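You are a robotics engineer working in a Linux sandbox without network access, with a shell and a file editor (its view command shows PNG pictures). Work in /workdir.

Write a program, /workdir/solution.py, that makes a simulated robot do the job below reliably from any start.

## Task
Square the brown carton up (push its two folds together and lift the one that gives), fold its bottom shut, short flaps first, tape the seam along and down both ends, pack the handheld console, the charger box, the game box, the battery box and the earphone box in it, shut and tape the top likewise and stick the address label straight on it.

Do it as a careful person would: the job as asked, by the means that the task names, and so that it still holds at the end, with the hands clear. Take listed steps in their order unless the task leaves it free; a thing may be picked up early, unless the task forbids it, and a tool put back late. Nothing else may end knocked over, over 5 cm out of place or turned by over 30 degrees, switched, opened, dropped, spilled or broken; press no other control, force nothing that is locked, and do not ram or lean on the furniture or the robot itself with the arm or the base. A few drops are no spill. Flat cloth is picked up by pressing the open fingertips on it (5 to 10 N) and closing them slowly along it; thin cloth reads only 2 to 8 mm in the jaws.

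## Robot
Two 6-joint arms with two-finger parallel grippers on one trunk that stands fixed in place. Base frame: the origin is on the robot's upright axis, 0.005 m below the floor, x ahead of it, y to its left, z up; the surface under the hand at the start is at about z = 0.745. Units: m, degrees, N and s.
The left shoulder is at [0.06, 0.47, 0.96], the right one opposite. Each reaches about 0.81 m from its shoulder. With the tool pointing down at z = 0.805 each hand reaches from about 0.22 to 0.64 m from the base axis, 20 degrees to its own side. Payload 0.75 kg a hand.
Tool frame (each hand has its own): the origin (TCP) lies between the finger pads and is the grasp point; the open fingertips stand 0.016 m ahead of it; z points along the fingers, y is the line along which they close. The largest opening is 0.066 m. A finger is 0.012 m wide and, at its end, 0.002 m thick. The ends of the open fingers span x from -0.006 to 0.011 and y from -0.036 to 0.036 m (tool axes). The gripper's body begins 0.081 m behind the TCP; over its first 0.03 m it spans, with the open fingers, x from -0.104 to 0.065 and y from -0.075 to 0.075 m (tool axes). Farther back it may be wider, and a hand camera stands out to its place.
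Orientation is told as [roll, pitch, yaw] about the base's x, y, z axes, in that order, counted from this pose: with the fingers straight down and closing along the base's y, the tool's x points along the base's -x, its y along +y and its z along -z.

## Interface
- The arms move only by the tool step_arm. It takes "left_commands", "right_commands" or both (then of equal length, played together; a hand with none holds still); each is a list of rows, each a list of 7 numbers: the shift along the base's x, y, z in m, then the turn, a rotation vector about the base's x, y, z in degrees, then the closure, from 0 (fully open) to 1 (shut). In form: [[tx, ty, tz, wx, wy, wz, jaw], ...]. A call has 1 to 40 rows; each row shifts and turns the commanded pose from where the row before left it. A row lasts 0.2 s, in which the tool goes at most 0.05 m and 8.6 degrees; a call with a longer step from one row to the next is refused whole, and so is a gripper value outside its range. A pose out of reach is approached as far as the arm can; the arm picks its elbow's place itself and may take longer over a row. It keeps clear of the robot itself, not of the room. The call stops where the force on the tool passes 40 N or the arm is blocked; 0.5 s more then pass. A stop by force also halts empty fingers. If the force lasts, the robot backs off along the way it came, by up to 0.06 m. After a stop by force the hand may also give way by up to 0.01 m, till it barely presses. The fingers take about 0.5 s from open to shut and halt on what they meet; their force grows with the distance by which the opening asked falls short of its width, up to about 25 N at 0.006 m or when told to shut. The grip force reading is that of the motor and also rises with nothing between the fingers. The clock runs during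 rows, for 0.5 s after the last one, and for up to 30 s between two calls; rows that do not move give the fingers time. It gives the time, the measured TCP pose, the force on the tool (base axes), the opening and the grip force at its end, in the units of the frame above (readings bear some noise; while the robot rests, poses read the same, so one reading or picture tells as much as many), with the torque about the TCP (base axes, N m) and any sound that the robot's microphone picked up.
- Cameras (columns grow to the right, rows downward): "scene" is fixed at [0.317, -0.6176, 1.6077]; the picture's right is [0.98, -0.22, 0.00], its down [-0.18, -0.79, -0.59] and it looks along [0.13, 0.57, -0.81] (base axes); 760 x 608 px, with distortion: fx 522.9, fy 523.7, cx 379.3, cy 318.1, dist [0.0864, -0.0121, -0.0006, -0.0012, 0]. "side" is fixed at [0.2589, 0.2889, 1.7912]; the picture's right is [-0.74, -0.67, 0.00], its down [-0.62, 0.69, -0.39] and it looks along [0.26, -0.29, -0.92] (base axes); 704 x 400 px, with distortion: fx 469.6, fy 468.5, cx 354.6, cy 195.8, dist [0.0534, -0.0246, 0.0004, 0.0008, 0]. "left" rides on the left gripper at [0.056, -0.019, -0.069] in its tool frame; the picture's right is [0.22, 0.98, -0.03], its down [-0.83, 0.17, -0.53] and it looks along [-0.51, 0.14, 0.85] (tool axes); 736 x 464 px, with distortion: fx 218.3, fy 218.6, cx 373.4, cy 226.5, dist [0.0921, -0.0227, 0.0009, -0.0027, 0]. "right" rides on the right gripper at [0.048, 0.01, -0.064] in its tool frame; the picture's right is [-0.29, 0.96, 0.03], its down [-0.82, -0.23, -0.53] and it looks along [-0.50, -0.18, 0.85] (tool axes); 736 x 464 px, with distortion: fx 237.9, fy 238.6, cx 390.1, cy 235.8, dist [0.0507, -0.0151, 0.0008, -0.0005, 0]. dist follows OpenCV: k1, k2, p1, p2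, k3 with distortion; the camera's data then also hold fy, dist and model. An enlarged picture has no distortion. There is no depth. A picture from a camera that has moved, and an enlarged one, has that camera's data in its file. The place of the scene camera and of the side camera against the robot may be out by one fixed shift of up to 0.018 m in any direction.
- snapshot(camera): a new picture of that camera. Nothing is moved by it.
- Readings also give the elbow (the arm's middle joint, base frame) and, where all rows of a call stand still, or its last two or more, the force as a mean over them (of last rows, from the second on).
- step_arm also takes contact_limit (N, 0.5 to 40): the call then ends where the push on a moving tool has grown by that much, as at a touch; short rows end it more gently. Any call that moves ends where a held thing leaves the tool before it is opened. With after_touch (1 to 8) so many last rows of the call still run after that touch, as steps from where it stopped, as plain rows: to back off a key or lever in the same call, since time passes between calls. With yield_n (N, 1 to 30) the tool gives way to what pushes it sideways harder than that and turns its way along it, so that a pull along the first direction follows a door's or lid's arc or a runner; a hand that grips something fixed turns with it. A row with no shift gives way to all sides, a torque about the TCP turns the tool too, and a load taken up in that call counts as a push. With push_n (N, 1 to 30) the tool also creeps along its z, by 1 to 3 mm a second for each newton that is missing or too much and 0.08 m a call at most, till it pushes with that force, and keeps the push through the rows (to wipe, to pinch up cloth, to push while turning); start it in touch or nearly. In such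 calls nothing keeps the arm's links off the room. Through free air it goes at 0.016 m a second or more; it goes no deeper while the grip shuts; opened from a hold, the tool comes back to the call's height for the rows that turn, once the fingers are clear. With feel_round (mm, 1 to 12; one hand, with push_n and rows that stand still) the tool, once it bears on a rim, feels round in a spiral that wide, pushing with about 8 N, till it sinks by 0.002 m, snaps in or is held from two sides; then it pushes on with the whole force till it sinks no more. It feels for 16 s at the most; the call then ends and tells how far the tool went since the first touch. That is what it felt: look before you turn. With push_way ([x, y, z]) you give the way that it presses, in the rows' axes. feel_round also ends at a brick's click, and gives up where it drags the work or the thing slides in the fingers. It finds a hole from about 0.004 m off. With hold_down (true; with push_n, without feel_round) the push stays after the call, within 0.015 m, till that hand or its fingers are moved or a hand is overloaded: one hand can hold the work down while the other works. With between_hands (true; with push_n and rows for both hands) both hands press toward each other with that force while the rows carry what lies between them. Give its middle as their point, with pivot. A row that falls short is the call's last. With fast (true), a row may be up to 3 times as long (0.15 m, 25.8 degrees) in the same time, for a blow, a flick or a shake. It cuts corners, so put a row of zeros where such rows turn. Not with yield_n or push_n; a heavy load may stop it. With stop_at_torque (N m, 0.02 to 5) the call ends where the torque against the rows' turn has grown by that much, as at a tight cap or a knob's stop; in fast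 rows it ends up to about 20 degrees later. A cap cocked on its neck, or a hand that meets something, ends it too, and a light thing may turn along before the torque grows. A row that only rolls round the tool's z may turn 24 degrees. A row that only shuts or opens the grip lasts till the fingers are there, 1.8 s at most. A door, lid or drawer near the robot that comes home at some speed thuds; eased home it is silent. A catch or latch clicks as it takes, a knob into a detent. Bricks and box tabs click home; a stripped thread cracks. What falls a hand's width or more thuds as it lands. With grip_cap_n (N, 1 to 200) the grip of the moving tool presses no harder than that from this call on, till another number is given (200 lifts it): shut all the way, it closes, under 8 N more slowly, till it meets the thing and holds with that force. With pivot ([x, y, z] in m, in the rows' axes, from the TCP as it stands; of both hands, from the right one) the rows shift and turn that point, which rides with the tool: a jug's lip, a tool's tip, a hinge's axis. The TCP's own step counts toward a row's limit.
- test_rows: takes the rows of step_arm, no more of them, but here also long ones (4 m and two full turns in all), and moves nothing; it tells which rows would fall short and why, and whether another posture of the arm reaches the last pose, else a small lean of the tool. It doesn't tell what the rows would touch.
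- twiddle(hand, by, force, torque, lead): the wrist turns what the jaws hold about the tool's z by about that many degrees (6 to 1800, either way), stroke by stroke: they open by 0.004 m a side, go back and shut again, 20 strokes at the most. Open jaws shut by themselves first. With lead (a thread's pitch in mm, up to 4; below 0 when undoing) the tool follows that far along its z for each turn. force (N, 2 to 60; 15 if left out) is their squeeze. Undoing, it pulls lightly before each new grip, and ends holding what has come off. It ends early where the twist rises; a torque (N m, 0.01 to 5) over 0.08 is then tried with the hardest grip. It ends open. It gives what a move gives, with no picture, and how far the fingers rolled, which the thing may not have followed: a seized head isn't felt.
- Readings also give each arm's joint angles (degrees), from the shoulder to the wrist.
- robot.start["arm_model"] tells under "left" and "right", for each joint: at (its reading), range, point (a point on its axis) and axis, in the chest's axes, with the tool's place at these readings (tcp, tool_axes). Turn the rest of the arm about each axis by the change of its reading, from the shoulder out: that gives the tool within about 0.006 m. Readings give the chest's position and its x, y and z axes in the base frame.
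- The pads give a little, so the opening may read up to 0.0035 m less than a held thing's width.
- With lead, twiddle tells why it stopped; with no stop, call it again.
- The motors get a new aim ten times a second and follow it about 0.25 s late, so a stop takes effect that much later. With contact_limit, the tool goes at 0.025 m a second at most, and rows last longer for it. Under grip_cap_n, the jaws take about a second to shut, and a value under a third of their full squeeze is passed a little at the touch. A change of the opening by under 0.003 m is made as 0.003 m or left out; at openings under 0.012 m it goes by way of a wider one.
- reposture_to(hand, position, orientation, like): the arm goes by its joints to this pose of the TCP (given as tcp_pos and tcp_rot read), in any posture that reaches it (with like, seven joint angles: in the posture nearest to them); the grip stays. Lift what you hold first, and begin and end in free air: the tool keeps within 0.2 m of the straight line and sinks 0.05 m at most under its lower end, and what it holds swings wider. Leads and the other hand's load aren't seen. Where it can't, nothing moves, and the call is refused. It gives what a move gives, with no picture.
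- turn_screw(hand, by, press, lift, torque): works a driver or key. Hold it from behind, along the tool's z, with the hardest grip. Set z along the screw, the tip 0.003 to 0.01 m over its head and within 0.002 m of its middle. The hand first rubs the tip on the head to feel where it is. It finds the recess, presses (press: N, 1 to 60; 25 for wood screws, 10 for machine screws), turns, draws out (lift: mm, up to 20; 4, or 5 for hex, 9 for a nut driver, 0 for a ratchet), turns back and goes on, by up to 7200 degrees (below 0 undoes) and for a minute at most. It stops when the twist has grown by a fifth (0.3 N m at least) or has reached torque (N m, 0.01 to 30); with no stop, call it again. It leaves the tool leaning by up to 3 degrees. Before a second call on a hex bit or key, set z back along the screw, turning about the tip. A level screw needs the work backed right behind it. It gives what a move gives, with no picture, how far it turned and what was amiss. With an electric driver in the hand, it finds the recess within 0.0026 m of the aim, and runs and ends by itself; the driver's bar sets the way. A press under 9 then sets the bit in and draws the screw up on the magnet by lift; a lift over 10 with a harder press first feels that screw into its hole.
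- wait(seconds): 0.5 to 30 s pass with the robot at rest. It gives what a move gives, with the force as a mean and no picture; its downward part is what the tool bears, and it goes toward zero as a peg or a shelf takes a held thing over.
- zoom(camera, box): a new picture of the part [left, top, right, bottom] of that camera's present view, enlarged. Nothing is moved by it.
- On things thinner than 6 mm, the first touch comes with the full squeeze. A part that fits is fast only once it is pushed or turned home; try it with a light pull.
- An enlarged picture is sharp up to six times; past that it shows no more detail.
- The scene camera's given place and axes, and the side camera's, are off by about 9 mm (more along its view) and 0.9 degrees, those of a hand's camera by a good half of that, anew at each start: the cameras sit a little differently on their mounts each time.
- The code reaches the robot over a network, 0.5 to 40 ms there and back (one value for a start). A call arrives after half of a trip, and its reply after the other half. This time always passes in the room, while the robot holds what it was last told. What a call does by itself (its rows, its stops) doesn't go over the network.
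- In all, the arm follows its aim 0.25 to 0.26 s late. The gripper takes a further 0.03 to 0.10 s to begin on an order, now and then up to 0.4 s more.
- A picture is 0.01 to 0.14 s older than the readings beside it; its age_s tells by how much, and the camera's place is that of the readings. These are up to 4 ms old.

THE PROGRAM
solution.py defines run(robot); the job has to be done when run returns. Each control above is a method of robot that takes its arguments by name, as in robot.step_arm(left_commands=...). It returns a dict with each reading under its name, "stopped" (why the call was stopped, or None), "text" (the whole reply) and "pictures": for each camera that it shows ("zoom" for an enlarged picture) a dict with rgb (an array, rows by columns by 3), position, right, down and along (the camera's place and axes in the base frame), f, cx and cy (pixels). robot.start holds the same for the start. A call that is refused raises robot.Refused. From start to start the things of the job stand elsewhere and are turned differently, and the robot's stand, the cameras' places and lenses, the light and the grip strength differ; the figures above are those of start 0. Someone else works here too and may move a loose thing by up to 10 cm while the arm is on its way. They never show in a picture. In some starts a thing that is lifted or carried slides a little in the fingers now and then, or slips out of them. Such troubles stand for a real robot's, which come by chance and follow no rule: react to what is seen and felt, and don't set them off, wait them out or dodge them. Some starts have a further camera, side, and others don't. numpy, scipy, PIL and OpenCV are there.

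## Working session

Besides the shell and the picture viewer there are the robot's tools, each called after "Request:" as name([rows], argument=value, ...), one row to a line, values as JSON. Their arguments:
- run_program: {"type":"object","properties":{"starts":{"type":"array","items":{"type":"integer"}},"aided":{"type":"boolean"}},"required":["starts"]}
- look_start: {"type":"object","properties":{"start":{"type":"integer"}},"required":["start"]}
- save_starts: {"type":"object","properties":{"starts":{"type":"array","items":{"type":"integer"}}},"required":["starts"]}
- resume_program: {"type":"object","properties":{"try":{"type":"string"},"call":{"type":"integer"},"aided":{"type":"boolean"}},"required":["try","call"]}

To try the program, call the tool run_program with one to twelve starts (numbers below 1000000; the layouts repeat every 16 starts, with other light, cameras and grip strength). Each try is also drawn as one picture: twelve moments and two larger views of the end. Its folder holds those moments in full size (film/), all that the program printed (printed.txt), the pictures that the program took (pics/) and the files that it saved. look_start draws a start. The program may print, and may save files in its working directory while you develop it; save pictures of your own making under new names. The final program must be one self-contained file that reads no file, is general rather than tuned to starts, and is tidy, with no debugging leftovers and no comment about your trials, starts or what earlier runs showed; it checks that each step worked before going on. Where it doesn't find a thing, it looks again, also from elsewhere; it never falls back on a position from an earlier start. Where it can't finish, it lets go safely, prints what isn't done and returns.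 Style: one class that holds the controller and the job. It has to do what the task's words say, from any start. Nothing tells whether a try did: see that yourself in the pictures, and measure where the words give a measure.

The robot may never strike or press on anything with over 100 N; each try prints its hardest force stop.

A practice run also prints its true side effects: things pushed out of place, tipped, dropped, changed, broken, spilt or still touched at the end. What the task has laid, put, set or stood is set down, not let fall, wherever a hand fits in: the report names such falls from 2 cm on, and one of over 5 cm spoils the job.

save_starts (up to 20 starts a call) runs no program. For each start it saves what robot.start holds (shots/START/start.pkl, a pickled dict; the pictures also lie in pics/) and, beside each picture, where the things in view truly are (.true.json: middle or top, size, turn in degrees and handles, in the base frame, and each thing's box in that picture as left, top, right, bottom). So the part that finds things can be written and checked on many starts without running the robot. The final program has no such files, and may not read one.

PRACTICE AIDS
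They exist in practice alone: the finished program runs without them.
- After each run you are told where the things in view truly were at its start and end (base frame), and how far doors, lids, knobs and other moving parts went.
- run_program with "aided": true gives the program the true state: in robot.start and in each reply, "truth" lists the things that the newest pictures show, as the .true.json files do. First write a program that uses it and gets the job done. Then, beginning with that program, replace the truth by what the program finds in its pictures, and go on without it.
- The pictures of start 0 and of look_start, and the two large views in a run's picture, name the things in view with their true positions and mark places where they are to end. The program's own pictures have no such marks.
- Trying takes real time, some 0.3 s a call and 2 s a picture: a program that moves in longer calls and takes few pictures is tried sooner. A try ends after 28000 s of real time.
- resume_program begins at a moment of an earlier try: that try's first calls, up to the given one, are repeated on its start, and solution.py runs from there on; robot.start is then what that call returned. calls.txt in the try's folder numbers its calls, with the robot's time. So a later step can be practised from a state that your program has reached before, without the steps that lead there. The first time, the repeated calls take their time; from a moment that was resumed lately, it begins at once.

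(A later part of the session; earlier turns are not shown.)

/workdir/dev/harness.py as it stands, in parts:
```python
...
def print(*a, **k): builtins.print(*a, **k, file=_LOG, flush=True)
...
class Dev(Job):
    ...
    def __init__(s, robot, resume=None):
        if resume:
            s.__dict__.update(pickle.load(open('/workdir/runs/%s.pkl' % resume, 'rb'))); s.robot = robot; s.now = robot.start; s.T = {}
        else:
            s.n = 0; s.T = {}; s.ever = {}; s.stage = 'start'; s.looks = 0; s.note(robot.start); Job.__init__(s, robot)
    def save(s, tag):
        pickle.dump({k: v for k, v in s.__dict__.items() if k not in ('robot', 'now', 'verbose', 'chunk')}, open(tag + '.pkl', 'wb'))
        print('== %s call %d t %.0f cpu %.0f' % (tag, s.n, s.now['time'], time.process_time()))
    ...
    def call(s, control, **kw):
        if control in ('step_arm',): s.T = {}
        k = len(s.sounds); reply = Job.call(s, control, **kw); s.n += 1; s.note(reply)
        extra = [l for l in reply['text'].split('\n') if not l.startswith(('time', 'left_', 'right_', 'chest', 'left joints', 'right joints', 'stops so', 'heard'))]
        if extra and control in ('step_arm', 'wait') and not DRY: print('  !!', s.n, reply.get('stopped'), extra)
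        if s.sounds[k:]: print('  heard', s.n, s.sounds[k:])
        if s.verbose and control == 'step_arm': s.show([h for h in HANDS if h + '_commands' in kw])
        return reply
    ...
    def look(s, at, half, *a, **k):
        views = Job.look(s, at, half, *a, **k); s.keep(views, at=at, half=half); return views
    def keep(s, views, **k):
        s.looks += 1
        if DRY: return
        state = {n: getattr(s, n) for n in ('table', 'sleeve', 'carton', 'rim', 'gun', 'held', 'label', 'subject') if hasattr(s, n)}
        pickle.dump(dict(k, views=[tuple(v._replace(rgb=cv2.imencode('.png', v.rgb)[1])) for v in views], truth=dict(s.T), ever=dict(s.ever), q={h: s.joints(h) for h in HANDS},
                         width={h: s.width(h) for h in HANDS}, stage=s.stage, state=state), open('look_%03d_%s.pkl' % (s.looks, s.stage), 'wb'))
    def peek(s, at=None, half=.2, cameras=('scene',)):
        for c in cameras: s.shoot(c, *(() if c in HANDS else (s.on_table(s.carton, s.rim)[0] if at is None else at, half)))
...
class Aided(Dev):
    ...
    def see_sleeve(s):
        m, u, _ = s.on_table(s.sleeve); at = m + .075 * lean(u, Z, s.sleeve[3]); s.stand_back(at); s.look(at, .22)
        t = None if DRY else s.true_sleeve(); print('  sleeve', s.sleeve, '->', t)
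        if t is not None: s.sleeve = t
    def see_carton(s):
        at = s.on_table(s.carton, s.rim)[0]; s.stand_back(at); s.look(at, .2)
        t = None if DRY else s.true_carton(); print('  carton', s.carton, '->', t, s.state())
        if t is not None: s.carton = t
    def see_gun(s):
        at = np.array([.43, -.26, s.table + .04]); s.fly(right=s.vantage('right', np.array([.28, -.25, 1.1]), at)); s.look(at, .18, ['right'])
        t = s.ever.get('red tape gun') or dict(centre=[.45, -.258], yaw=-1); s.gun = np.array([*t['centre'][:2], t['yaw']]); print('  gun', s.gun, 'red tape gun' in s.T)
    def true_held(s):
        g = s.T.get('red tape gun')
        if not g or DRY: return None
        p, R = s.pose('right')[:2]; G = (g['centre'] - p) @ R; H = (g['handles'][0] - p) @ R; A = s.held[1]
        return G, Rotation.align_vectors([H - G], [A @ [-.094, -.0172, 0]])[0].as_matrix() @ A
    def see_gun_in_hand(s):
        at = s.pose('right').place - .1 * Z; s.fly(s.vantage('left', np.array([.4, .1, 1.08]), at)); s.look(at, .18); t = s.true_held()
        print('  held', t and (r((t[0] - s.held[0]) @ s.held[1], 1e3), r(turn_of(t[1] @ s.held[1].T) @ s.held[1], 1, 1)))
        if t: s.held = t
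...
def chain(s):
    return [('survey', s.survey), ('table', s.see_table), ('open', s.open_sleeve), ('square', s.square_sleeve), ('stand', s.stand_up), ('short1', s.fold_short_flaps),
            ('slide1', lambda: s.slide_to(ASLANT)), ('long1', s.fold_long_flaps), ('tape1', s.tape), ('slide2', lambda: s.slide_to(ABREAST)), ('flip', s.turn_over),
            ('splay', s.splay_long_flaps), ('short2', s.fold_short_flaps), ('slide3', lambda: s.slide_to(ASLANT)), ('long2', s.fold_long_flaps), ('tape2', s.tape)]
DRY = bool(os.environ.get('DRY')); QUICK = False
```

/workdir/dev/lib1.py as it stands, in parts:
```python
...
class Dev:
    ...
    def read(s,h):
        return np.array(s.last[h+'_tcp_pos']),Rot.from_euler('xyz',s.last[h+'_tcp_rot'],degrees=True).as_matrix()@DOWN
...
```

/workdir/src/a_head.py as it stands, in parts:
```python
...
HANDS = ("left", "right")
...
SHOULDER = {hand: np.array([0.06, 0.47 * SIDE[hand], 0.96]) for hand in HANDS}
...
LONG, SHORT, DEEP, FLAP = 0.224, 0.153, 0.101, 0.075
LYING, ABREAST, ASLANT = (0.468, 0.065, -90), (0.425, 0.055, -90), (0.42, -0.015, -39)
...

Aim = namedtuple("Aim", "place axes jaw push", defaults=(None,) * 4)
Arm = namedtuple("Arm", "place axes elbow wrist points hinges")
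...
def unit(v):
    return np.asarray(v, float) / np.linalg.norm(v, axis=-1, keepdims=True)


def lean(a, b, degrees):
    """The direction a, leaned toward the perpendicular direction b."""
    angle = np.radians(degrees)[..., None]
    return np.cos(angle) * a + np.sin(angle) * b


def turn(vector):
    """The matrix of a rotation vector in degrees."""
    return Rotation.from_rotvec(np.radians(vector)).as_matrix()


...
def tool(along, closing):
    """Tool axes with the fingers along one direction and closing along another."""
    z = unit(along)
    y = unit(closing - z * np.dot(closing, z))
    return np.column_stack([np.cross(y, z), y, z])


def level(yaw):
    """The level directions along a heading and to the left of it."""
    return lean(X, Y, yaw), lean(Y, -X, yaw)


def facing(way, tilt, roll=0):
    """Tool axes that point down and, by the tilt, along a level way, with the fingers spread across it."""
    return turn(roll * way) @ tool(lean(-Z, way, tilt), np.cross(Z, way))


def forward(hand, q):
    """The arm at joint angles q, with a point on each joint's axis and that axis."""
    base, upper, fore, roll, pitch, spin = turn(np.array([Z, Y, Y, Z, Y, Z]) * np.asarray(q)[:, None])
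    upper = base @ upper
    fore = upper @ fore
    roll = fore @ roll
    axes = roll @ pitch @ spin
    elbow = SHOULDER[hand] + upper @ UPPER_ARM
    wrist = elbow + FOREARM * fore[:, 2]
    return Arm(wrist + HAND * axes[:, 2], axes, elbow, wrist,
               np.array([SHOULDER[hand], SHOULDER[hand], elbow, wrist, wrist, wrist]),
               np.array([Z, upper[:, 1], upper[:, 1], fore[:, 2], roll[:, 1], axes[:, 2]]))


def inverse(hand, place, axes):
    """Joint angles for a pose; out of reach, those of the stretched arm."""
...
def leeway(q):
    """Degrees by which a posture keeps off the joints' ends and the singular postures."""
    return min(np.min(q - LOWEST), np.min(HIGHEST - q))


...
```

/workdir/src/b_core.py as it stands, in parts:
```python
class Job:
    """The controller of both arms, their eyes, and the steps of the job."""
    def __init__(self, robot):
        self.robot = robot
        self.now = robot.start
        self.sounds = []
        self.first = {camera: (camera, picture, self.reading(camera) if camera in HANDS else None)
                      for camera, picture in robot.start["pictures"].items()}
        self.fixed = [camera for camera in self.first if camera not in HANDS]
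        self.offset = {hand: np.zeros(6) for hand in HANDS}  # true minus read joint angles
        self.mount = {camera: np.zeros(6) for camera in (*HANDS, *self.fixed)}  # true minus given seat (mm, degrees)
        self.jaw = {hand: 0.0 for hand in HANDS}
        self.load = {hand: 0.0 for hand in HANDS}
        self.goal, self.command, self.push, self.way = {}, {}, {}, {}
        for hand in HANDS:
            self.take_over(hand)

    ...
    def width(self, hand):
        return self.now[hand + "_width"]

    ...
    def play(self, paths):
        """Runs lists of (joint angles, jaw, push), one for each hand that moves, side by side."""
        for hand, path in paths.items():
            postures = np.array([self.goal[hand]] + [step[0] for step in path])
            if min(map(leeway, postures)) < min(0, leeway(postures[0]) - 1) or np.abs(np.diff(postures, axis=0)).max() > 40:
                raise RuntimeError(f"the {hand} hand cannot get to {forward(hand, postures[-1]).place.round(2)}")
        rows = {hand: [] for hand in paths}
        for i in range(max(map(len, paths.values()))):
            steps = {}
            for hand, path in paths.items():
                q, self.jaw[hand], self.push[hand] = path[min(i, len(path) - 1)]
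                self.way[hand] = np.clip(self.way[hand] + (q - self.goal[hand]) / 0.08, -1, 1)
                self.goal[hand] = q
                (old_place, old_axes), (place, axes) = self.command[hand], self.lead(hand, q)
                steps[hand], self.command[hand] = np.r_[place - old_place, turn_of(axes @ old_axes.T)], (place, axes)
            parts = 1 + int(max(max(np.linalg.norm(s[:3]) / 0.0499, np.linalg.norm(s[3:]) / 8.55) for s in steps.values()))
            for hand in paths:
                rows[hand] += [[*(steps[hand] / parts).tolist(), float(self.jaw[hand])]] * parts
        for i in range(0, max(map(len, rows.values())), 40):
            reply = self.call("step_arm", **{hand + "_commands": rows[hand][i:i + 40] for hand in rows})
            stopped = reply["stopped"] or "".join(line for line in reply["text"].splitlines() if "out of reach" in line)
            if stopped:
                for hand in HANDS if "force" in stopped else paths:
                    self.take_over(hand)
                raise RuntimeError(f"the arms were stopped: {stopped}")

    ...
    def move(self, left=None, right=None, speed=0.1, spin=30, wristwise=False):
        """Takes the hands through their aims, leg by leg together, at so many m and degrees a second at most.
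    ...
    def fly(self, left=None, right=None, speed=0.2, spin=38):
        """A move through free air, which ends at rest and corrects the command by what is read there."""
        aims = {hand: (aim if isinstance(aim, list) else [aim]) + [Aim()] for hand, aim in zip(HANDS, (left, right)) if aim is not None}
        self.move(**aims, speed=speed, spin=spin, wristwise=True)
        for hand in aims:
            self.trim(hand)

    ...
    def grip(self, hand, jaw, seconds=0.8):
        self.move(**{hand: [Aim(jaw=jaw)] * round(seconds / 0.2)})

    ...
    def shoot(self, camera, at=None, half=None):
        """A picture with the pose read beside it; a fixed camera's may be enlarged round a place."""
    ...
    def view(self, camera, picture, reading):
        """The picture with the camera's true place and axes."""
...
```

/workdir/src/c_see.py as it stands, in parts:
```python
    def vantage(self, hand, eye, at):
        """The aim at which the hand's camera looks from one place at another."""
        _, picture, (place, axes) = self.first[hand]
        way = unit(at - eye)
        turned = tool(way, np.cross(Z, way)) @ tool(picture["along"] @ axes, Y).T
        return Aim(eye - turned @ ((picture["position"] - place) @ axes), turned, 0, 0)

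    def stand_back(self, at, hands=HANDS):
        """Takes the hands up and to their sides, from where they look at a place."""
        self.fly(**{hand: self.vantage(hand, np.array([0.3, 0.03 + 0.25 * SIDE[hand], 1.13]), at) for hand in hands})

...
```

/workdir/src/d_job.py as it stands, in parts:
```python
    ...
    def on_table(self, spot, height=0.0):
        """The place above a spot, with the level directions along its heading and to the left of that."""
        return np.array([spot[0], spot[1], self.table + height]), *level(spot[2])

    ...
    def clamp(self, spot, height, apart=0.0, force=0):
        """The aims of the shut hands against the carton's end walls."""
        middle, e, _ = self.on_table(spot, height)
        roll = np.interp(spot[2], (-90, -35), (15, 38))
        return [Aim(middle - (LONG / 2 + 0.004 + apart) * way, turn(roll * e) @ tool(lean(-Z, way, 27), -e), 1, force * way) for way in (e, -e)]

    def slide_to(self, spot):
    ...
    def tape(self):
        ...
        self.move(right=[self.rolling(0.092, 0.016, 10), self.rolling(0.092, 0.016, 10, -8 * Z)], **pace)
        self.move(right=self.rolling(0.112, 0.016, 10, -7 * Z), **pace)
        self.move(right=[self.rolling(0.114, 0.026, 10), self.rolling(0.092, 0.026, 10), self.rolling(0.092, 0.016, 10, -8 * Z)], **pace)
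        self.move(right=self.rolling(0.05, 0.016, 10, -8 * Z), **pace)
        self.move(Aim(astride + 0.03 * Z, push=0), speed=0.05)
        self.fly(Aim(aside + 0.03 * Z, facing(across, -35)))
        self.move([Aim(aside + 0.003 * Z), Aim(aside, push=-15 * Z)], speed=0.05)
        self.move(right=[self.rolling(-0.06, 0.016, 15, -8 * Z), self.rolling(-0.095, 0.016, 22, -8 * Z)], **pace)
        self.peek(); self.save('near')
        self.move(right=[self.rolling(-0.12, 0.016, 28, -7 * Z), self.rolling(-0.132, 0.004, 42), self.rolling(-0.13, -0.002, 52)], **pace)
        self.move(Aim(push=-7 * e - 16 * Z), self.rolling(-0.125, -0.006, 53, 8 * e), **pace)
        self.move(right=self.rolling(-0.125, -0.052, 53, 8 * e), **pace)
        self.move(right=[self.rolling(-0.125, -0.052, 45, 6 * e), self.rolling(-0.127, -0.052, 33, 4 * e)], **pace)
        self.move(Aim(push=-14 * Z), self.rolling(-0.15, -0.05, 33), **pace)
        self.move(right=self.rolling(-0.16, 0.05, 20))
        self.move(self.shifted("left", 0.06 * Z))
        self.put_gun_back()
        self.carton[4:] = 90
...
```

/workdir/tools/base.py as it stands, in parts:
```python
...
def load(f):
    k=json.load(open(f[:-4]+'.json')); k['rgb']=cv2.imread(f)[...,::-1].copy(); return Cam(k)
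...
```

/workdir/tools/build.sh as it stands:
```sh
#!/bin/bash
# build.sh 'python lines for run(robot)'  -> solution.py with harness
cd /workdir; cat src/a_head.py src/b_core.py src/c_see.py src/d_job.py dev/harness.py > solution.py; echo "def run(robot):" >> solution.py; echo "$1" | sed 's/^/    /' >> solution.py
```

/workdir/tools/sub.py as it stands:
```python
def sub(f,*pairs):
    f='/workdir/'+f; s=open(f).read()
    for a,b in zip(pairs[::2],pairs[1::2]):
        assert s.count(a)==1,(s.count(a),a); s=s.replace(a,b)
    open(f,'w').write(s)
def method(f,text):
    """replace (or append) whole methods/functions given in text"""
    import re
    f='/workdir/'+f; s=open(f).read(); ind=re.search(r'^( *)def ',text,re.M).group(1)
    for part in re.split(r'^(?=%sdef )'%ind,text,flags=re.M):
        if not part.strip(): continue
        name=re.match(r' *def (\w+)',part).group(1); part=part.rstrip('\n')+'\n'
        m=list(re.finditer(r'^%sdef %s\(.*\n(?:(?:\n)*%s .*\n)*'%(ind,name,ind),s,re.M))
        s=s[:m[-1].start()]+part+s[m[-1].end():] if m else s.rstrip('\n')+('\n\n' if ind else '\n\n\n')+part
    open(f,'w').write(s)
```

```bash
cd /workdir && cat > tmp/ed.py <<'EOF'
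exec(open('/workdir/tools/sub.py').read())
sub('src/d_job.py',"        self.peek(); self.save('near')\n","")
sub('src/a_head.py','''Aim = namedtuple("Aim"''','''# What is packed: usual size, hue, and berth along the seam. Those that share a berth are stacked.
ITEMS = {"handheld console": ((0.121, 0.053, 0.0195), 185, 0), "charger box": ((0.065, 0.048, 0.034), 220, 0.068),
         "game box": ((0.07, 0.052, 0.018), 0, 0), "battery box": ((0.06, 0.04, 0.02), 50, 0),
         "earphone box": ((0.052, 0.052, 0.026), 130, -0.068)}

Aim = namedtuple("Aim"''',
'''def forward(hand, q):''','''def outside(spot, size, points):
    """How far points lie outside a level rectangle at a spot."""
    local = (np.asarray(points)[..., :2] - spot[:2]) @ np.transpose(level(spot[2]))[:2]
    return (np.abs(local) - np.divide(size[:2], 2)).max(-1)


def outline(spot, size, count=5):
    """Points (x, y) spread over a level rectangle at a spot."""
    a, b = np.meshgrid(*[np.linspace(-0.5, 0.5, count)] * 2)
    return spot[:2] + np.column_stack([a.ravel(), b.ravel()]) * size[:2] @ np.array(level(spot[2]))[:, :2]


def forward(hand, q):''')
sub('src/b_core.py','''reply = self.call("step_arm", **{hand''','''reply = self.call("step_arm", grip_cap_n=self.squeeze, **{hand''',
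'''        self.load = {hand: 0.0 for hand in HANDS}
''','''        self.load = {hand: 0.0 for hand in HANDS}
        self.squeeze = 200
''')
method('src/d_job.py','''
    def grasp_of(self, name, spot):
        """The roomiest upright grasp of an item at a spot: how much room it leaves, and the tool's axes."""
        middle, size = self.on_table(spot, 0.012)[0], self.items[name][3:6]
        grasps = []
        for quarter in range(0, 4, 1 if size[0] < min(size[1] + 0.004, 0.058) else 2):
            a, b = level(spot[2] + 90 * quarter)
            fingers = [middle + i * 0.012 * a + j * 0.045 * b for i in (-1, 1) for j in (-1, 1)]
            body = [middle + 0.115 * a, middle - 0.065 * a, middle + 0.08 * b, middle - 0.08 * b]
            room = [(leeway(inverse("left", middle + lift * Z, tool(-Z, b))) - 9) / 1000 for lift in (0, 0.07)]
            room += [middle[0] - 0.06 * abs(b[0]) - 0.215, outside(self.carton, (0.25, 0.32), body).min()]
            room += [outside(other, other[3:], fingers).min() + 0.01 for other in self.items.values() if other is not self.items[name]]
            grasps.append((min(room) + a[0] / 1000, tool(-Z, b)))
        return max(grasps, key=lambda grasp: grasp[0])

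    def handy_spot(self, name):
        """The nearest spot at which an item can be grasped, and whether other items are in its way there."""
        item = self.items[name]
        if self.grasp_of(name, item)[0] > 0:
            return item[:3], False
        spots = [item[:3] + far * level(way)[0] for far in np.arange(0.02, 0.25, 0.02) for way in range(0, 360, 20)]
        spots = [spot for spot in spots if self.grasp_of(name, spot)[0] > 0.012]
        if not spots:
            raise RuntimeError(f"the {name} lies out of reach")
        for spot in spots:
            swept = np.vstack([outline(at, item[3:]) for at in np.linspace(spot, item[:3], 8, endpoint=False)])
            if np.linalg.norm(spot - item[:3]) < np.linalg.norm(spots[0] - item[:3]) + 0.03 and all(
                    outside(other, other[3:], swept).min() > 0 for other in self.items.values() if other is not item):
                return spot, False
        return spots[0], True

    def drag(self, name, spot):
        """Slides an item to a spot under the left fingertips."""
        item = self.items[name]

        def pressing(at, height, force=0):
            top = self.on_table(at, item[5] + item[6] + height)[0]
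            reach = (top - SHOULDER["left"]) * [1, 1, 0]
            return Aim(top, facing(unit(reach), np.interp(np.linalg.norm(reach), (0.45, 0.67), (0, 38))), 0.75, -force * Z)

        self.fly(pressing(item, 0.06))
        self.move([pressing(item, 0.003), pressing(item, 0.003, 5), pressing(spot, 0.003, 5), pressing(spot, 0.003), pressing(spot, 0.05)], speed=0.05)
        item[:3] = spot

    def pick(self, name):
        """Takes an item up in the left hand."""
        def over(height, jaw=0.0):
            item = self.items[name]
            return Aim(self.on_table(item, item[6] + max(0.004, item[5] - 0.02) + height)[0], self.grasp_of(name, item)[1], jaw)

        self.fly(over(0.065))
        self.see_item(name)
        self.fly(over(0.035), speed=0.08)
        self.move(over(0), speed=0.04)
        self.squeeze = 14
        self.grip("left", 1, 1.2)
        self.squeeze = 14
        self.load["left"] = 1
        self.move(over(0.065, 1), speed=0.08)

    def stow(self, name, floor):
        """Sets the held item down in its berth, so far above the table."""
        item, berth = self.items[name], ITEMS[name][2]
        middle, e, across = self.on_table(self.carton, floor + max(0.004, item[5] - 0.02))
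        upright, leaning = tool(-Z, -e), tool(lean(-Z, e, 22 * np.sign(berth)), -e)
        high = self.on_table(self.carton, 0.215)[0]
        way_in = [Aim(high - 0.03 * e, tool(lean(-Z, e, 15), -e)), Aim(middle + 0.06 * Z + 0.3 * berth * e, leaning if berth > 0 else upright),
                  Aim(middle + 0.04 * Z + berth * e, leaning)]
        self.fly([Aim(high - 0.25 * e), way_in[0]])
        self.move(way_in[1:], speed=0.08)
        self.move(Aim(middle + berth * e + (0.011 if berth else 0.001) * Z), speed=0.04)
        self.load["left"] = 0
        self.grip("left", max(0.0, 1 - (self.width("left") + 0.011) / 0.066))
        self.move(way_in[::-1])

    def pack(self):
        floors = {berth: 0.009 for _, _, berth in ITEMS.values()}
        self.packed = []
        while len(self.packed) < len(ITEMS):
            self.see_items()
            spots = {name: self.handy_spot(name) for name in self.items}
            name = min(spots, key=lambda name: spots[name][1])
            if np.any(spots[name][0] != self.items[name][:3]):
                self.drag(name, spots[name][0])
                continue
            self.pick(name)
            self.stow(name, floors[ITEMS[name][2]])
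            floors[ITEMS[name][2]] += self.items[name][5]
            self.packed.append(name)
        self.squeeze = 200
        self.see_carton()
''')
sub('dev/harness.py',"""    def true_held(s):""","""    def true_item(s, n):
        t = s.ever[n]; return np.array([*t['centre'][:2], t['yaw'], *t['size'], t['foot_top_z'][0] - s.table])
    def see_items(s):
        at = np.array([.52, .42, s.table]); s.fly(s.vantage('left', np.array([.36, .42, 1.13]), at)); s.subject = 'items'; s.look(at, .22, ['left'])
        s.items = {n: s.items[n] if DRY and s.packed + s.__dict__.get('dragged', []) else s.true_item(n) for n in ITEMS if n not in s.packed}
    def drag(s, name, spot):
        print('  drag', name, s.items[name], spot); s.dragged = [name]; Job.drag(s, name, spot)
    def see_item(s, name):
        s.subject = name; s.keep([s.view(*s.shoot('left'))]); print('  item', name, s.items[name])
        if not DRY: s.items[name] = s.true_item(name)
    def true_held(s):""",
"('splay', s.splay_long_flaps), ","('splay', s.splay_long_flaps), ('pack', s.pack), ",
"s.robot = robot; s.now = robot.start; s.T = {}","s.robot = robot; s.now = robot.start; s.T = {}; s.__dict__.setdefault('squeeze', 200)",
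"at = s.on_table(s.carton, s.rim)[0]; s.stand_back(at); s.look(at, .2)","at = s.on_table(s.carton, s.rim)[0]; s.stand_back(at); s.subject = 'carton'; s.look(at, .2)",
"s.stand_back(at); s.look(at, .22)","s.stand_back(at); s.subject = 'sleeve'; s.look(at, .22)",
"s.look(at, .18, ['right'])","s.subject = 'gun'; s.look(at, .18, ['right'])",
"s.look(at, .18); t","s.subject = 'held'; s.look(at, .18); t")
EOF
python3 tmp/ed.py; tools/build.sh "s=Aided(robot); drive(s,chain(s))"; for n in 9 0 12 13; do python3 tools/dry2.py $n | grep -E -A1 "pack|slide3|2 |^t|File|Error"; grep -E "drag|item" tmp/log.txt; done
```

```text
!! slide3 251 the left hand cannot get to [0.31 0.07 0.8 ]
[[-30, 22, 117, -49, 22, 16], [-31, 23, 116, -47, 21, 14], [-33, 23, 115, -46, 21, 11], [-39, 21, 120, -39, 10, -6], [-41, 21, 121, -23, 7, -25], [-44, 21, 121, 12, 5, -64], [-48, 21, 122, 59, 7, -116], [-53, 21, 121, 73, 14, -138], [-66, 27, 113, 67, 36, -150], [-74, 38, 94, 55, 58, -151], [-75, 37, 96, 55, 58, -152], [-76, 36, 98, 55, 58, -154]]
table 
open lz=46@20 gap=56@10
--
tape1 lq3=47@114 rq5=19@119 gap=41@104
slide2 lq5=17@127
flip lz=29@142 rz=29@142
splay gap=43@149
pack 
short2 gap=43@242
slide3 lq5=5@251
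long2 rq5=18@258 gap=29@259
tape2 rq5=18@292 rz=40@296 gap=39@290
t 535
  item handheld console [   0.365    0.463 -125.       0.12     0.053    0.019    0.008]
  item charger box [  0.446   0.345 147.      0.069   0.051   0.036   0.008]
  item game box [ 0.476  0.452 -5.     0.075  0.055  0.019  0.008]
  item battery box [   0.55     0.344 -125.       0.064    0.043    0.021    0.008]
  item earphone box [   0.582    0.459 -120.       0.055    0.055    0.028    0.008]
  File "/workdir/solution.py", line 812, in pack
  File "/workdir/solution.py", line 755, in handy_spot
RuntimeError: the battery box lies out of reach

   160 l [404, 426, 1035] err [0, 0, 0] F [8, 0, 4] w 66 q3 88 r [323, -154, 1066] err [0, 0, 0] F [1, 0, 4] w 66 q3 87 backW=178 leftW=2 rightW=2 C[402, 73, 747] -82/0
table 
open lz=46@20 gap=56@10
--
tape1 lq3=46@114 rq5=19@86 gap=41@104
slide2 lq5=18@126
flip lz=29@141 rz=29@141
--
pack 
t 287
!! slide3 250 the left hand cannot get to [0.31 0.07 0.81]
[[-30, 21, 117, -47, 22, 15], [-31, 22, 116, -46, 22, 13], [-33, 23, 115, -45, 22, 10], [-39, 20, 120, -36, 10, -9], [-42, 20, 121, -18, 7, -31], [-45, 20, 121, 19, 5, -72], [-48, 20, 122, 59, 9, -117], [-53, 21, 121, 71, 14, -135], [-66, 27, 113, 66, 36, -149], [-74, 38, 94, 54, 59, -150], [-75, 37, 96, 55, 58, -152], [-76, 35, 98, 55, 58, -153]]
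table rq3=27@1
open lz=46@20 gap=56@10
--
tape1 lq3=47@119 rq5=19@86 gap=41@104
slide2 lq5=18@126
flip lz=29@141 rz=29@141
--
pack lq5=20@224 lz=14@224
short2 gap=43@241
slide3 lq5=5@250
long2 rq5=19@257 gap=29@258
tape2 rq5=18@288 rz=44@295 gap=39@289
t 541
  item handheld console [  0.452   0.543 -89.      0.123   0.054   0.02    0.008]
  item charger box [   0.362    0.587 -131.       0.062    0.046    0.033    0.008]
  item game box [  0.354   0.485 161.      0.067   0.05    0.017   0.008]
  item battery box [   0.258    0.606 -165.       0.057    0.038    0.019    0.008]
  item earphone box [ 0.245  0.484 23.     0.05   0.05   0.025  0.008]
!! slide3 263 the left hand cannot get to [0.31 0.07 0.81]
[[-30, 22, 117, -48, 22, 15], [-31, 22, 116, -46, 22, 13], [-33, 23, 115, -45, 21, 10], [-39, 21, 120, -37, 10, -8], [-42, 20, 121, -19, 7, -30], [-45, 20, 121, 20, 5, -73], [-48, 20, 122, 60, 8, -118], [-53, 21, 121, 71, 14, -136], [-66, 27, 113, 66, 36, -149], [-74, 38, 94, 54, 58, -151], [-75, 37, 96, 55, 58, -152], [-76, 36, 98, 55, 58, -154]]
table rq3=43@1
open lz=46@20 gap=56@10
--
tape1 lq3=47@120 rq5=19@119 gap=41@104
slide2 lq5=18@127
flip lz=29@142 rz=29@142
splay gap=43@149
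pack lq3=48@167
short2 gap=43@254
slide3 lq5=5@263
long2 rq5=19@270 gap=29@271
tape2 rq5=18@301 rz=43@308 gap=39@302
t 564
  item game box [  0.622   0.372 -76.      0.071   0.053   0.018   0.008]
  drag handheld console [ 0.734  0.376 48.     0.123  0.054  0.02   0.008] [ 0.546  0.308 48.   ]
  item handheld console [ 0.546  0.308 48.     0.123  0.054  0.02   0.008]
  item battery box [  0.576   0.541 -99.      0.061   0.04    0.02    0.008]
  drag charger box [  0.692   0.458 -12.      0.066   0.049   0.034   0.008] [  0.56    0.506 -12.   ]
  item charger box [  0.56    0.506 -12.      0.066   0.049   0.034   0.008]
  item earphone box [  0.549   0.428 -52.      0.053   0.053   0.026   0.008]
```

```bash
cd /workdir && cat > tmp/ed.py <<'EOF'
exec(open('/workdir/tools/sub.py').read())
sub('src/d_job.py',"- 9) / 1000 for lift","- 4) / 500 for lift",
'''        if not spots:
            raise RuntimeError(f"the {name} lies out of reach")
''','',"return spots[0], True","return (spots[0] if spots else None), True")
EOF
python3 tmp/ed.py; tools/build.sh "s=Aided(robot); drive(s,chain(s),None,'pack')"; for n in 0 10 11 13; do python3 tools/dry2.py $n | grep -E "pack|^t |File|Error"; grep -E "drag|item" tmp/log.txt; done
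cat > tmp/s3.py <<'EOF'
exec(open('/workdir/src/a_head.py').read())
for tilt in (27,40,50,56):
  for r0,r1 in ((15,38),(0,10),(0,20),(5,5),(15,15),(30,45),(45,45)):
    o=[]
    for H in (.064,.124,.135,.195):
      for h,sg in (('left',1),('right',-1)):
        Q=[]
        for s in np.linspace(0,1,12):
            sp=np.array(ABREAST)*(1-s)+np.array(ASLANT)*s; e=level(sp[2])[0]; way=sg*e
            Q.append(inverse(h,np.array([sp[0],sp[1],.742+H])-.12*way,turn((r0+s*(r1-r0))*e)@tool(lean(-Z,way,tilt),-e)))
        Q=np.array(Q); o.append('%s q3 %d q5 %d lee %d'%(h[0],Q[:,2].min(),Q[:,4].min(),min(map(leeway,Q))))
    print(tilt,r0,r1,' | '.join(o))
EOF
python3 tmp/s3.py
```

```text
pack lq3=35@191 llim=4@194
t 422
  item handheld console [   0.537    0.358 -112.       0.123    0.054    0.02     0.008]
  item charger box [ 0.614  0.282 17.     0.067  0.05   0.035  0.008]
  item game box [   0.645    0.417 -106.       0.072    0.054    0.019    0.008]
  drag battery box [   0.71     0.265 -159.       0.062    0.041    0.021    0.008] [   0.597    0.306 -159.   ]
  item battery box [   0.597    0.306 -159.       0.062    0.041    0.021    0.008]
  drag earphone box [  0.721   0.377 164.      0.054   0.054   0.027   0.008] [  0.627   0.411 164.   ]
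  item earphone box [  0.627   0.411 164.      0.054   0.054   0.027   0.008]
pack lq3=50@204
t 413
  item charger box [   0.607    0.56  -162.       0.067    0.049    0.035    0.008]
  item game box [  0.619   0.462 -46.      0.072   0.053   0.018   0.008]
  drag handheld console [  0.703   0.54  -83.      0.123   0.054   0.02    0.008] [  0.623   0.54  -83.   ]
  item handheld console [  0.623   0.54  -83.      0.123   0.054   0.02    0.008]
  item battery box [  0.524   0.571 179.      0.061   0.041   0.02    0.008]
  item earphone box [ 0.496  0.478 45.     0.053  0.053  0.027  0.008]
pack lq3=48@162
t 411
  item charger box [  0.627   0.412 138.      0.06    0.044   0.031   0.007]
  item game box [  0.57    0.315 171.      0.065   0.048   0.017   0.007]
  drag handheld console [   0.709    0.311 -112.       0.118    0.052    0.019    0.007] [   0.617    0.388 -112.   ]
  item handheld console [   0.617    0.388 -112.       0.118    0.052    0.019    0.007]
  item battery box [ 0.541  0.457 17.     0.055  0.037  0.018  0.007]
  item earphone box [   0.489    0.376 -109.       0.048    0.048    0.024    0.007]
pack lq3=48@188
t 424
  drag charger box [  0.692   0.458 -12.      0.066   0.049   0.034   0.008] [  0.612   0.458 -12.   ]
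  item charger box [  0.612   0.458 -12.      0.066   0.049   0.034   0.008]
  item game box [  0.622   0.372 -76.      0.071   0.053   0.018   0.008]
  drag handheld console [ 0.734  0.376 48.     0.123  0.054  0.02   0.008] [ 0.621  0.417 48.   ]
  item handheld console [ 0.621  0.417 48.     0.123  0.054  0.02   0.008]
  item battery box [  0.576   0.541 -99.      0.061   0.04    0.02    0.008]
  item earphone box [  0.549   0.428 -52.      0.053   0.053   0.026   0.008]
27 15 38 l q3 93 q5 4 lee -5 | r q3 77 q5 23 lee 13 | l q3 92 q5 15 lee 5 | r q3 76 q5 31 lee 21 | l q3 92 q5 17 lee 7 | r q3 75 q5 32 lee 22 | l q3 88 q5 28 lee 18 | r q3 71 q5 41 lee 31
27 0 10 l q3 104 q5 14 lee 4 | r q3 39 q5 42 lee 6 | l q3 101 q5 25 lee 15 | r q3 34 q5 49 lee 9 | l q3 101 q5 27 lee 17 | r q3 32 q5 51 lee 9 | l q3 95 q5 38 lee 28 | r q3 11 q5 59 lee -10
27 0 20 l q3 101 q5 13 lee 3 | r q3 57 q5 42 lee 14 | l q3 99 q5 23 lee 13 | r q3 54 q5 49 lee 19 | l q3 98 q5 25 lee 15 | r q3 53 q5 51 lee 20 | l q3 94 q5 36 lee 26 | r q3 46 q5 59 lee 22
27 5 5 l q3 107 q5 15 lee 5 | r q3 22 q5 36 lee -1 | l q3 104 q5 25 lee 15 | r q3 11 q5 43 lee -10 | l q3 104 q5 27 lee 17 | r q3 11 q5 45 lee -10 | l q3 98 q5 38 lee 28 | r q3 11 q5 54 lee -10
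27 15 15 l q3 103 q5 9 lee 0 | r q3 49 q5 23 lee 11 | l q3 101 q5 20 lee 10 | r q3 45 q5 31 lee 15 | l q3 100 q5 22 lee 12 | r q3 44 q5 32 lee 15 | l q3 95 q5 33 lee 23 | r q3 34 q5 42 lee 12
27 30 45 l q3 90 q5 7 lee -5 | r q3 82 q5 3 lee -6 | l q3 90 q5 4 lee -5 | r q3 82 q5 11 lee 1 | l q3 89 q5 6 lee -3 | r q3 81 q5 13 lee 3 | l q3 86 q5 18 lee 8 | r q3 78 q5 23 lee 13
27 45 45 l q3 90 q5 25 lee -4 | r q3 82 q5 15 lee -4 | l q3 90 q5 14 lee 0 | r q3 82 q5 6 lee -3 | l q3 89 q5 12 lee 2 | r q3 81 q5 4 lee -5 | l q3 86 q5 3 lee -6 | r q3 78 q5 6 lee -3
40 15 38 l q3 105 q5 16 lee -5 | r q3 64 q5 22 lee 12 | l q3 105 q5 4 lee -5 | r q3 64 q5 26 lee 16 | l q3 104 q5 2 lee -7 | r q3 63 q5 27 lee 17 | l q3 101 q5 10 lee 0 | r q3 60 q5 34 lee 24
40 0 10 l q3 109 q5 6 lee -5 | r q3 11 q5 38 lee -10 | l q3 107 q5 4 lee -5 | r q3 11 q5 43 lee -10 | l q3 107 q5 6 lee -3 | r q3 11 q5 44 lee -10 | l q3 102 q5 18 lee 8 | r q3 11 q5 50 lee -10
40 0 20 l q3 109 q5 8 lee -5 | r q3 44 q5 38 lee 5 | l q3 107 q5 2 lee -7 | r q3 41 q5 43 lee 10 | l q3 107 q5 4 lee -5 | r q3 40 q5 44 lee 11 | l q3 102 q5 16 lee 6 | r q3 31 q5 50 lee 9
40 5 5 l q3 112 q5 6 lee -3 | r q3 11 q5 32 lee -10 | l q3 111 q5 4 lee -5 | r q3 11 q5 37 lee -10 | l q3 110 q5 6 lee -3 | r q3 11 q5 38 lee -10 | l q3 106 q5 18 lee 8 | r q3 11 q5 45 lee -10
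40 15 15 l q3 113 q5 10 lee -5 | r q3 34 q5 22 lee 1 | l q3 112 q5 2 lee -7 | r q3 30 q5 26 lee 5 | l q3 111 q5 4 lee -5 | r q3 29 q5 27 lee 5 | l q3 107 q5 15 lee 5 | r q3 11 q5 34 lee -10
40 30 45 l q3 102 q5 24 lee -6 | r q3 69 q5 15 lee 5 | l q3 102 q5 13 lee -4 | r q3 69 q5 11 lee 1 | l q3 102 q5 11 lee -4 | r q3 69 q5 11 lee 1 | l q3 100 q5 1 lee -8 | r q3 66 q5 16 lee 6
40 45 45 l q3 102 q5 37 lee -5 | r q3 69 q5 26 lee -2 | l q3 102 q5 25 lee -6 | r q3 69 q5 17 lee 0 | l q3 102 q5 23 lee -3 | r q3 69 q5 15 lee 0 | l q3 100 q5 10 lee 0 | r q3 66 q5 5 lee -4
50 15 38 l q3 112 q5 32 lee -7 | r q3 51 q5 31 lee 4 | l q3 113 q5 21 lee -7 | r q3 51 q5 31 lee 10 | l q3 112 q5 18 lee -7 | r q3 51 q5 31 lee 11 | l q3 110 q5 5 lee -6 | r q3 48 q5 34 lee 16
50 0 10 l q3 111 q5 24 lee -2 | r q3 11 q5 40 lee -12 | l q3 111 q5 13 lee 2 | r q3 11 q5 43 lee -10 | l q3 110 q5 10 lee 0 | r q3 11 q5 43 lee -10 | l q3 107 q5 2 lee -7 | r q3 11 q5 47 lee -10
50 0 20 l q3 111 q5 26 lee 0 | r q3 24 q5 40 lee -6 | l q3 111 q5 14 lee 1 | r q3 23 q5 43 lee -1 | l q3 110 q5 12 lee -1 | r q3 22 q5 43 lee 0 | l q3 107 q5 3 lee -6 | r q3 11 q5 47 lee -10
50 5 5 l q3 114 q5 24 lee 0 | r q3 11 q5 37 lee -12 | l q3 113 q5 12 lee 2 | r q3 11 q5 39 lee -10 | l q3 113 q5 10 lee 0 | r q3 11 q5 39 lee -10 | l q3 110 q5 4 lee -5 | r q3 11 q5 43 lee -10
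50 15 15 l q3 119 q5 27 lee -4 | r q3 11 q5 31 lee -12 | l q3 119 q5 15 lee -1 | r q3 11 q5 31 lee -10 | l q3 118 q5 13 lee 0 | r q3 11 q5 31 lee -10 | l q3 115 q5 1 lee -8 | r q3 11 q5 34 lee -10
50 30 45 l q3 110 q5 38 lee -7 | r q3 56 q5 29 lee 5 | l q3 111 q5 28 lee -6 | r q3 57 q5 25 lee 12 | l q3 111 q5 25 lee -6 | r q3 57 q5 24 lee 13 | l q3 109 q5 12 lee -6 | r q3 55 q5 23 lee 13
50 45 45 l q3 110 q5 48 lee -5 | r q3 56 q5 37 lee 5 | l q3 111 q5 36 lee -6 | r q3 57 q5 29 lee 12 | l q3 111 q5 34 lee -4 | r q3 57 q5 28 lee 13 | l q3 109 q5 21 lee -4 | r q3 55 q5 20 lee 10
56 15 38 l q3 116 q5 42 lee 0 | r q3 39 q5 38 lee -2 | l q3 117 q5 30 lee -1 | r q3 41 q5 37 lee 4 | l q3 117 q5 28 lee -3 | r q3 41 q5 37 lee 5 | l q3 115 q5 15 lee -6 | r q3 38 q5 38 lee 9
56 0 10 l q3 112 q5 35 lee -1 | r q3 11 q5 44 lee -14 | l q3 112 q5 23 lee 1 | r q3 11 q5 45 lee -10 | l q3 112 q5 21 lee 2 | r q3 11 q5 46 lee -10 | l q3 109 q5 9 lee 0 | r q3 11 q5 48 lee -10
56 0 20 l q3 112 q5 36 lee -5 | r q3 11 q5 44 lee -14 | l q3 112 q5 25 lee -4 | r q3 11 q5 45 lee -10 | l q3 112 q5 22 lee -3 | r q3 11 q5 46 lee -10 | l q3 109 q5 9 lee -4 | r q3 11 q5 48 lee -10
56 5 5 l q3 114 q5 34 lee -2 | r q3 11 q5 42 lee -13 | l q3 114 q5 23 lee 0 | r q3 11 q5 42 lee -10 | l q3 114 q5 21 lee 1 | r q3 11 q5 42 lee -10 | l q3 112 q5 8 lee -1 | r q3 11 q5 44 lee -10
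56 15 15 l q3 119 q5 37 lee -1 | r q3 11 q5 38 lee -14 | l q3 119 q5 25 lee 0 | r q3 11 q5 37 lee -10 | l q3 119 q5 23 lee 1 | r q3 11 q5 37 lee -10 | l q3 116 q5 11 lee 0 | r q3 11 q5 38 lee -10
56 30 45 l q3 114 q5 47 lee -3 | r q3 45 q5 38 lee 0 | l q3 115 q5 37 lee -6 | r q3 48 q5 33 lee 6 | l q3 115 q5 34 lee -5 | r q3 48 q5 33 lee 7 | l q3 114 q5 21 lee -6 | r q3 46 q5 30 lee 12
56 45 45 l q3 114 q5 54 lee -6 | r q3 45 q5 44 lee 0 | l q3 115 q5 44 lee -6 | r q3 48 q5 37 lee 6 | l q3 115 q5 41 lee -6 | r q3 48 q5 36 lee 7 | l q3 114 q5 28 lee -5 | r q3 46 q5 29 lee 12
```

```bash
cd /workdir && cat > tmp/ed.py <<'EOF'
exec(open('/workdir/tools/sub.py').read())
sub('src/d_job.py','''        roll = np.interp(spot[2], (-90, -35), (15, 38))
        return [Aim(middle - (LONG / 2 + 0.004 + apart) * way, turn(roll * e) @ tool(lean(-Z, way, 27), -e), 1, force * way) for way in (e, -e)]''',
'''        return [Aim(middle - (LONG / 2 + 0.004 + apart) * way, turn(roll * e) @ tool(lean(-Z, way, 27), -e), 1, force * way)
                for way, roll in ((e, -10), (-e, np.interp(spot[2], (-90, -35), (15, 38))))]''')
EOF
python3 tmp/ed.py; tools/build.sh "s=Aided(robot); drive(s,chain(s))"; python3 tools/dry2.py 9;  tools/build.sh "s=Aided(robot,'064_start9/end'); drive(s,chain(s),'pack','long2',('pack',))"
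```

```text
table 
open lz=46@20 gap=56@10
square lz=20@33 gap=48@31
stand lq3=46@43 lq5=13@43 lz=32@42
short1 gap=43@56
slide1 
long1 gap=29@73
tape1 lq3=47@114 rq5=19@119 gap=41@104
slide2 
flip lz=29@142 rz=29@142
splay gap=43@149
pack 
short2 gap=43@242
slide3 lq5=14@251
long2 rq5=18@258 gap=29@259
tape2 rq5=18@292 rz=40@296 gap=39@290
t 536
```

Request:
resume_program(try="064_start9", call=217, aided=true)

```text
start 9: the program ran to its end; ended at 501 s after 73 calls; force stops 1, the hardest at 47 N; side effects: pk battery is still touched; pk earphones is still touched; picture: runs/065_start9/film.png
truly, at the start (base frame, m): brown carton middle [0.445, 0.083, 0.742], turned -89.0 degrees; handheld console middle [0.365, 0.463, 0.758], turned -125.0 degrees; brown carton inside top [0.4, 0.082, 0.819], turned -89.0 degrees; charger box middle [0.446, 0.345, 0.766], turned 147.0 degrees; game box middle [0.476, 0.452, 0.758], turned -5.0 degrees; battery box middle [0.55, 0.344, 0.759], turned -125.0 degrees; earphone box middle [0.582, 0.459, 0.762], turned -120.0 degrees; address label middle [0.39, -0.376, 0.823], turned -91.0 degrees; brown carton back bottom flap middle [0.359, -0.069, 0.751], turned to 0.0 degrees (shut 90.0, open 0.0); brown carton right bottom flap middle [0.363, -0.104, 0.744], turned to -0.0 degrees (shut 90.0, open 0.0); brown carton back wall middle [0.448, -0.067, 0.751], turned to 178.0 degrees (shut 90.0, open 0.0); brown carton front bottom flap middle [0.356, 0.081, 0.742], turned to 0.0 degrees (shut 90.0, open 0.0); brown carton right wall middle [0.448, -0.102, 0.744], turned to 2.0 degrees (shut 90.0, open 0.0); brown carton left bottom flap middle [0.359, 0.116, 0.748], turned to 0.0 degrees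 (shut 90.0, open 0.0); brown carton left wall middle [0.444, 0.118, 0.748], turned to 2.0 degrees (shut 90.0, open 0.0); brown carton back top flap middle [0.536, -0.065, 0.751], turned to 0.0 degrees (shut 90.0, open 0.0)
truly, at the end (base frame, m): brown carton middle [0.514, 0.051, 0.792], turned -93.0 degrees; handheld console middle [0.44, 0.056, 0.759], turned 178.0 degrees; brown carton inside top [0.437, 0.055, 0.748], turned -93.0 degrees; charger box middle [0.432, -0.018, 0.766], turned 180.0 degrees; game box middle [0.441, 0.069, 0.776], turned -4.0 degrees; battery box middle [0.443, 0.072, 0.796], turned 176.0 degrees; earphone box middle [0.444, 0.107, 0.825], turned -94.0 degrees; address label middle [0.39, -0.376, 0.823], turned -91.0 degrees; brown carton left wall middle [0.443, 0.166, 0.792], turned to 89.6 degrees (shut 90.0, open 0.0); brown carton left top flap middle [0.443, 0.166, 0.877], turned to 0.0 degrees (shut 90.0, open 0.0); brown carton left bottom flap middle [0.441, 0.128, 0.746], turned to 89.9 degrees (shut 90.0, open 0.0); brown carton back wall middle [0.36, 0.058, 0.792], turned to 90.4 degrees (shut 90.0, open 0.0); brown carton front bottom flap middle [0.476, 0.053, 0.742], turned to 90.1 degrees (shut 90.0, open 0.0); brown carton back bottom flap middle [0.398, 0.056, 0.742], turned to 90.2 degrees (shut 90.0, open 0.0); brown carton front top flap middle [0.549, 0.049, 0.858], turned to -67.7 degrees (shut 90.0, open 0.0); brown carton back top flap middle [0.325, 0.06, 0.857], turned to -69.0 degrees (shut 90.0, open 0.0)
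truly, parts that move: brown carton back bottom flap turns from 90 (shut) to 0 (open) degrees: 0 at the start, 0 to 90.2 on the way, 90.2 at the end; brown carton right bottom flap turns from 90 (shut) to 0 (open) degrees: -0 at the start, -0 to 89.9 on the way, 89.9 at the end; brown carton back wall turns from 90 (shut) to 0 (open) degrees: 178 at the start, 90.4 to 178 on the way, 90.4 at the end; brown carton front bottom flap turns from 90 (shut) to 0 (open) degrees: 0 at the start, 0 to 90.2 on the way, 90.1 at the end; brown carton right wall turns from 90 (shut) to 0 (open) degrees: 2 at the start, 2 to 89.6 on the way, 89.6 at the end; brown carton left bottom flap turns from 90 (shut) to 0 (open) degrees: 0 at the start, 0 to 89.9 on the way, 89.9 at the end; brown carton left wall turns from 90 (shut) to 0 (open) degrees: 2 at the start, 2 to 89.6 on the way, 89.6 at the end; brown carton back top flap turns from 90 (shut) to 0 (open) degrees: 0 at the start, -121 to 1 on the way, -69 at the end
```

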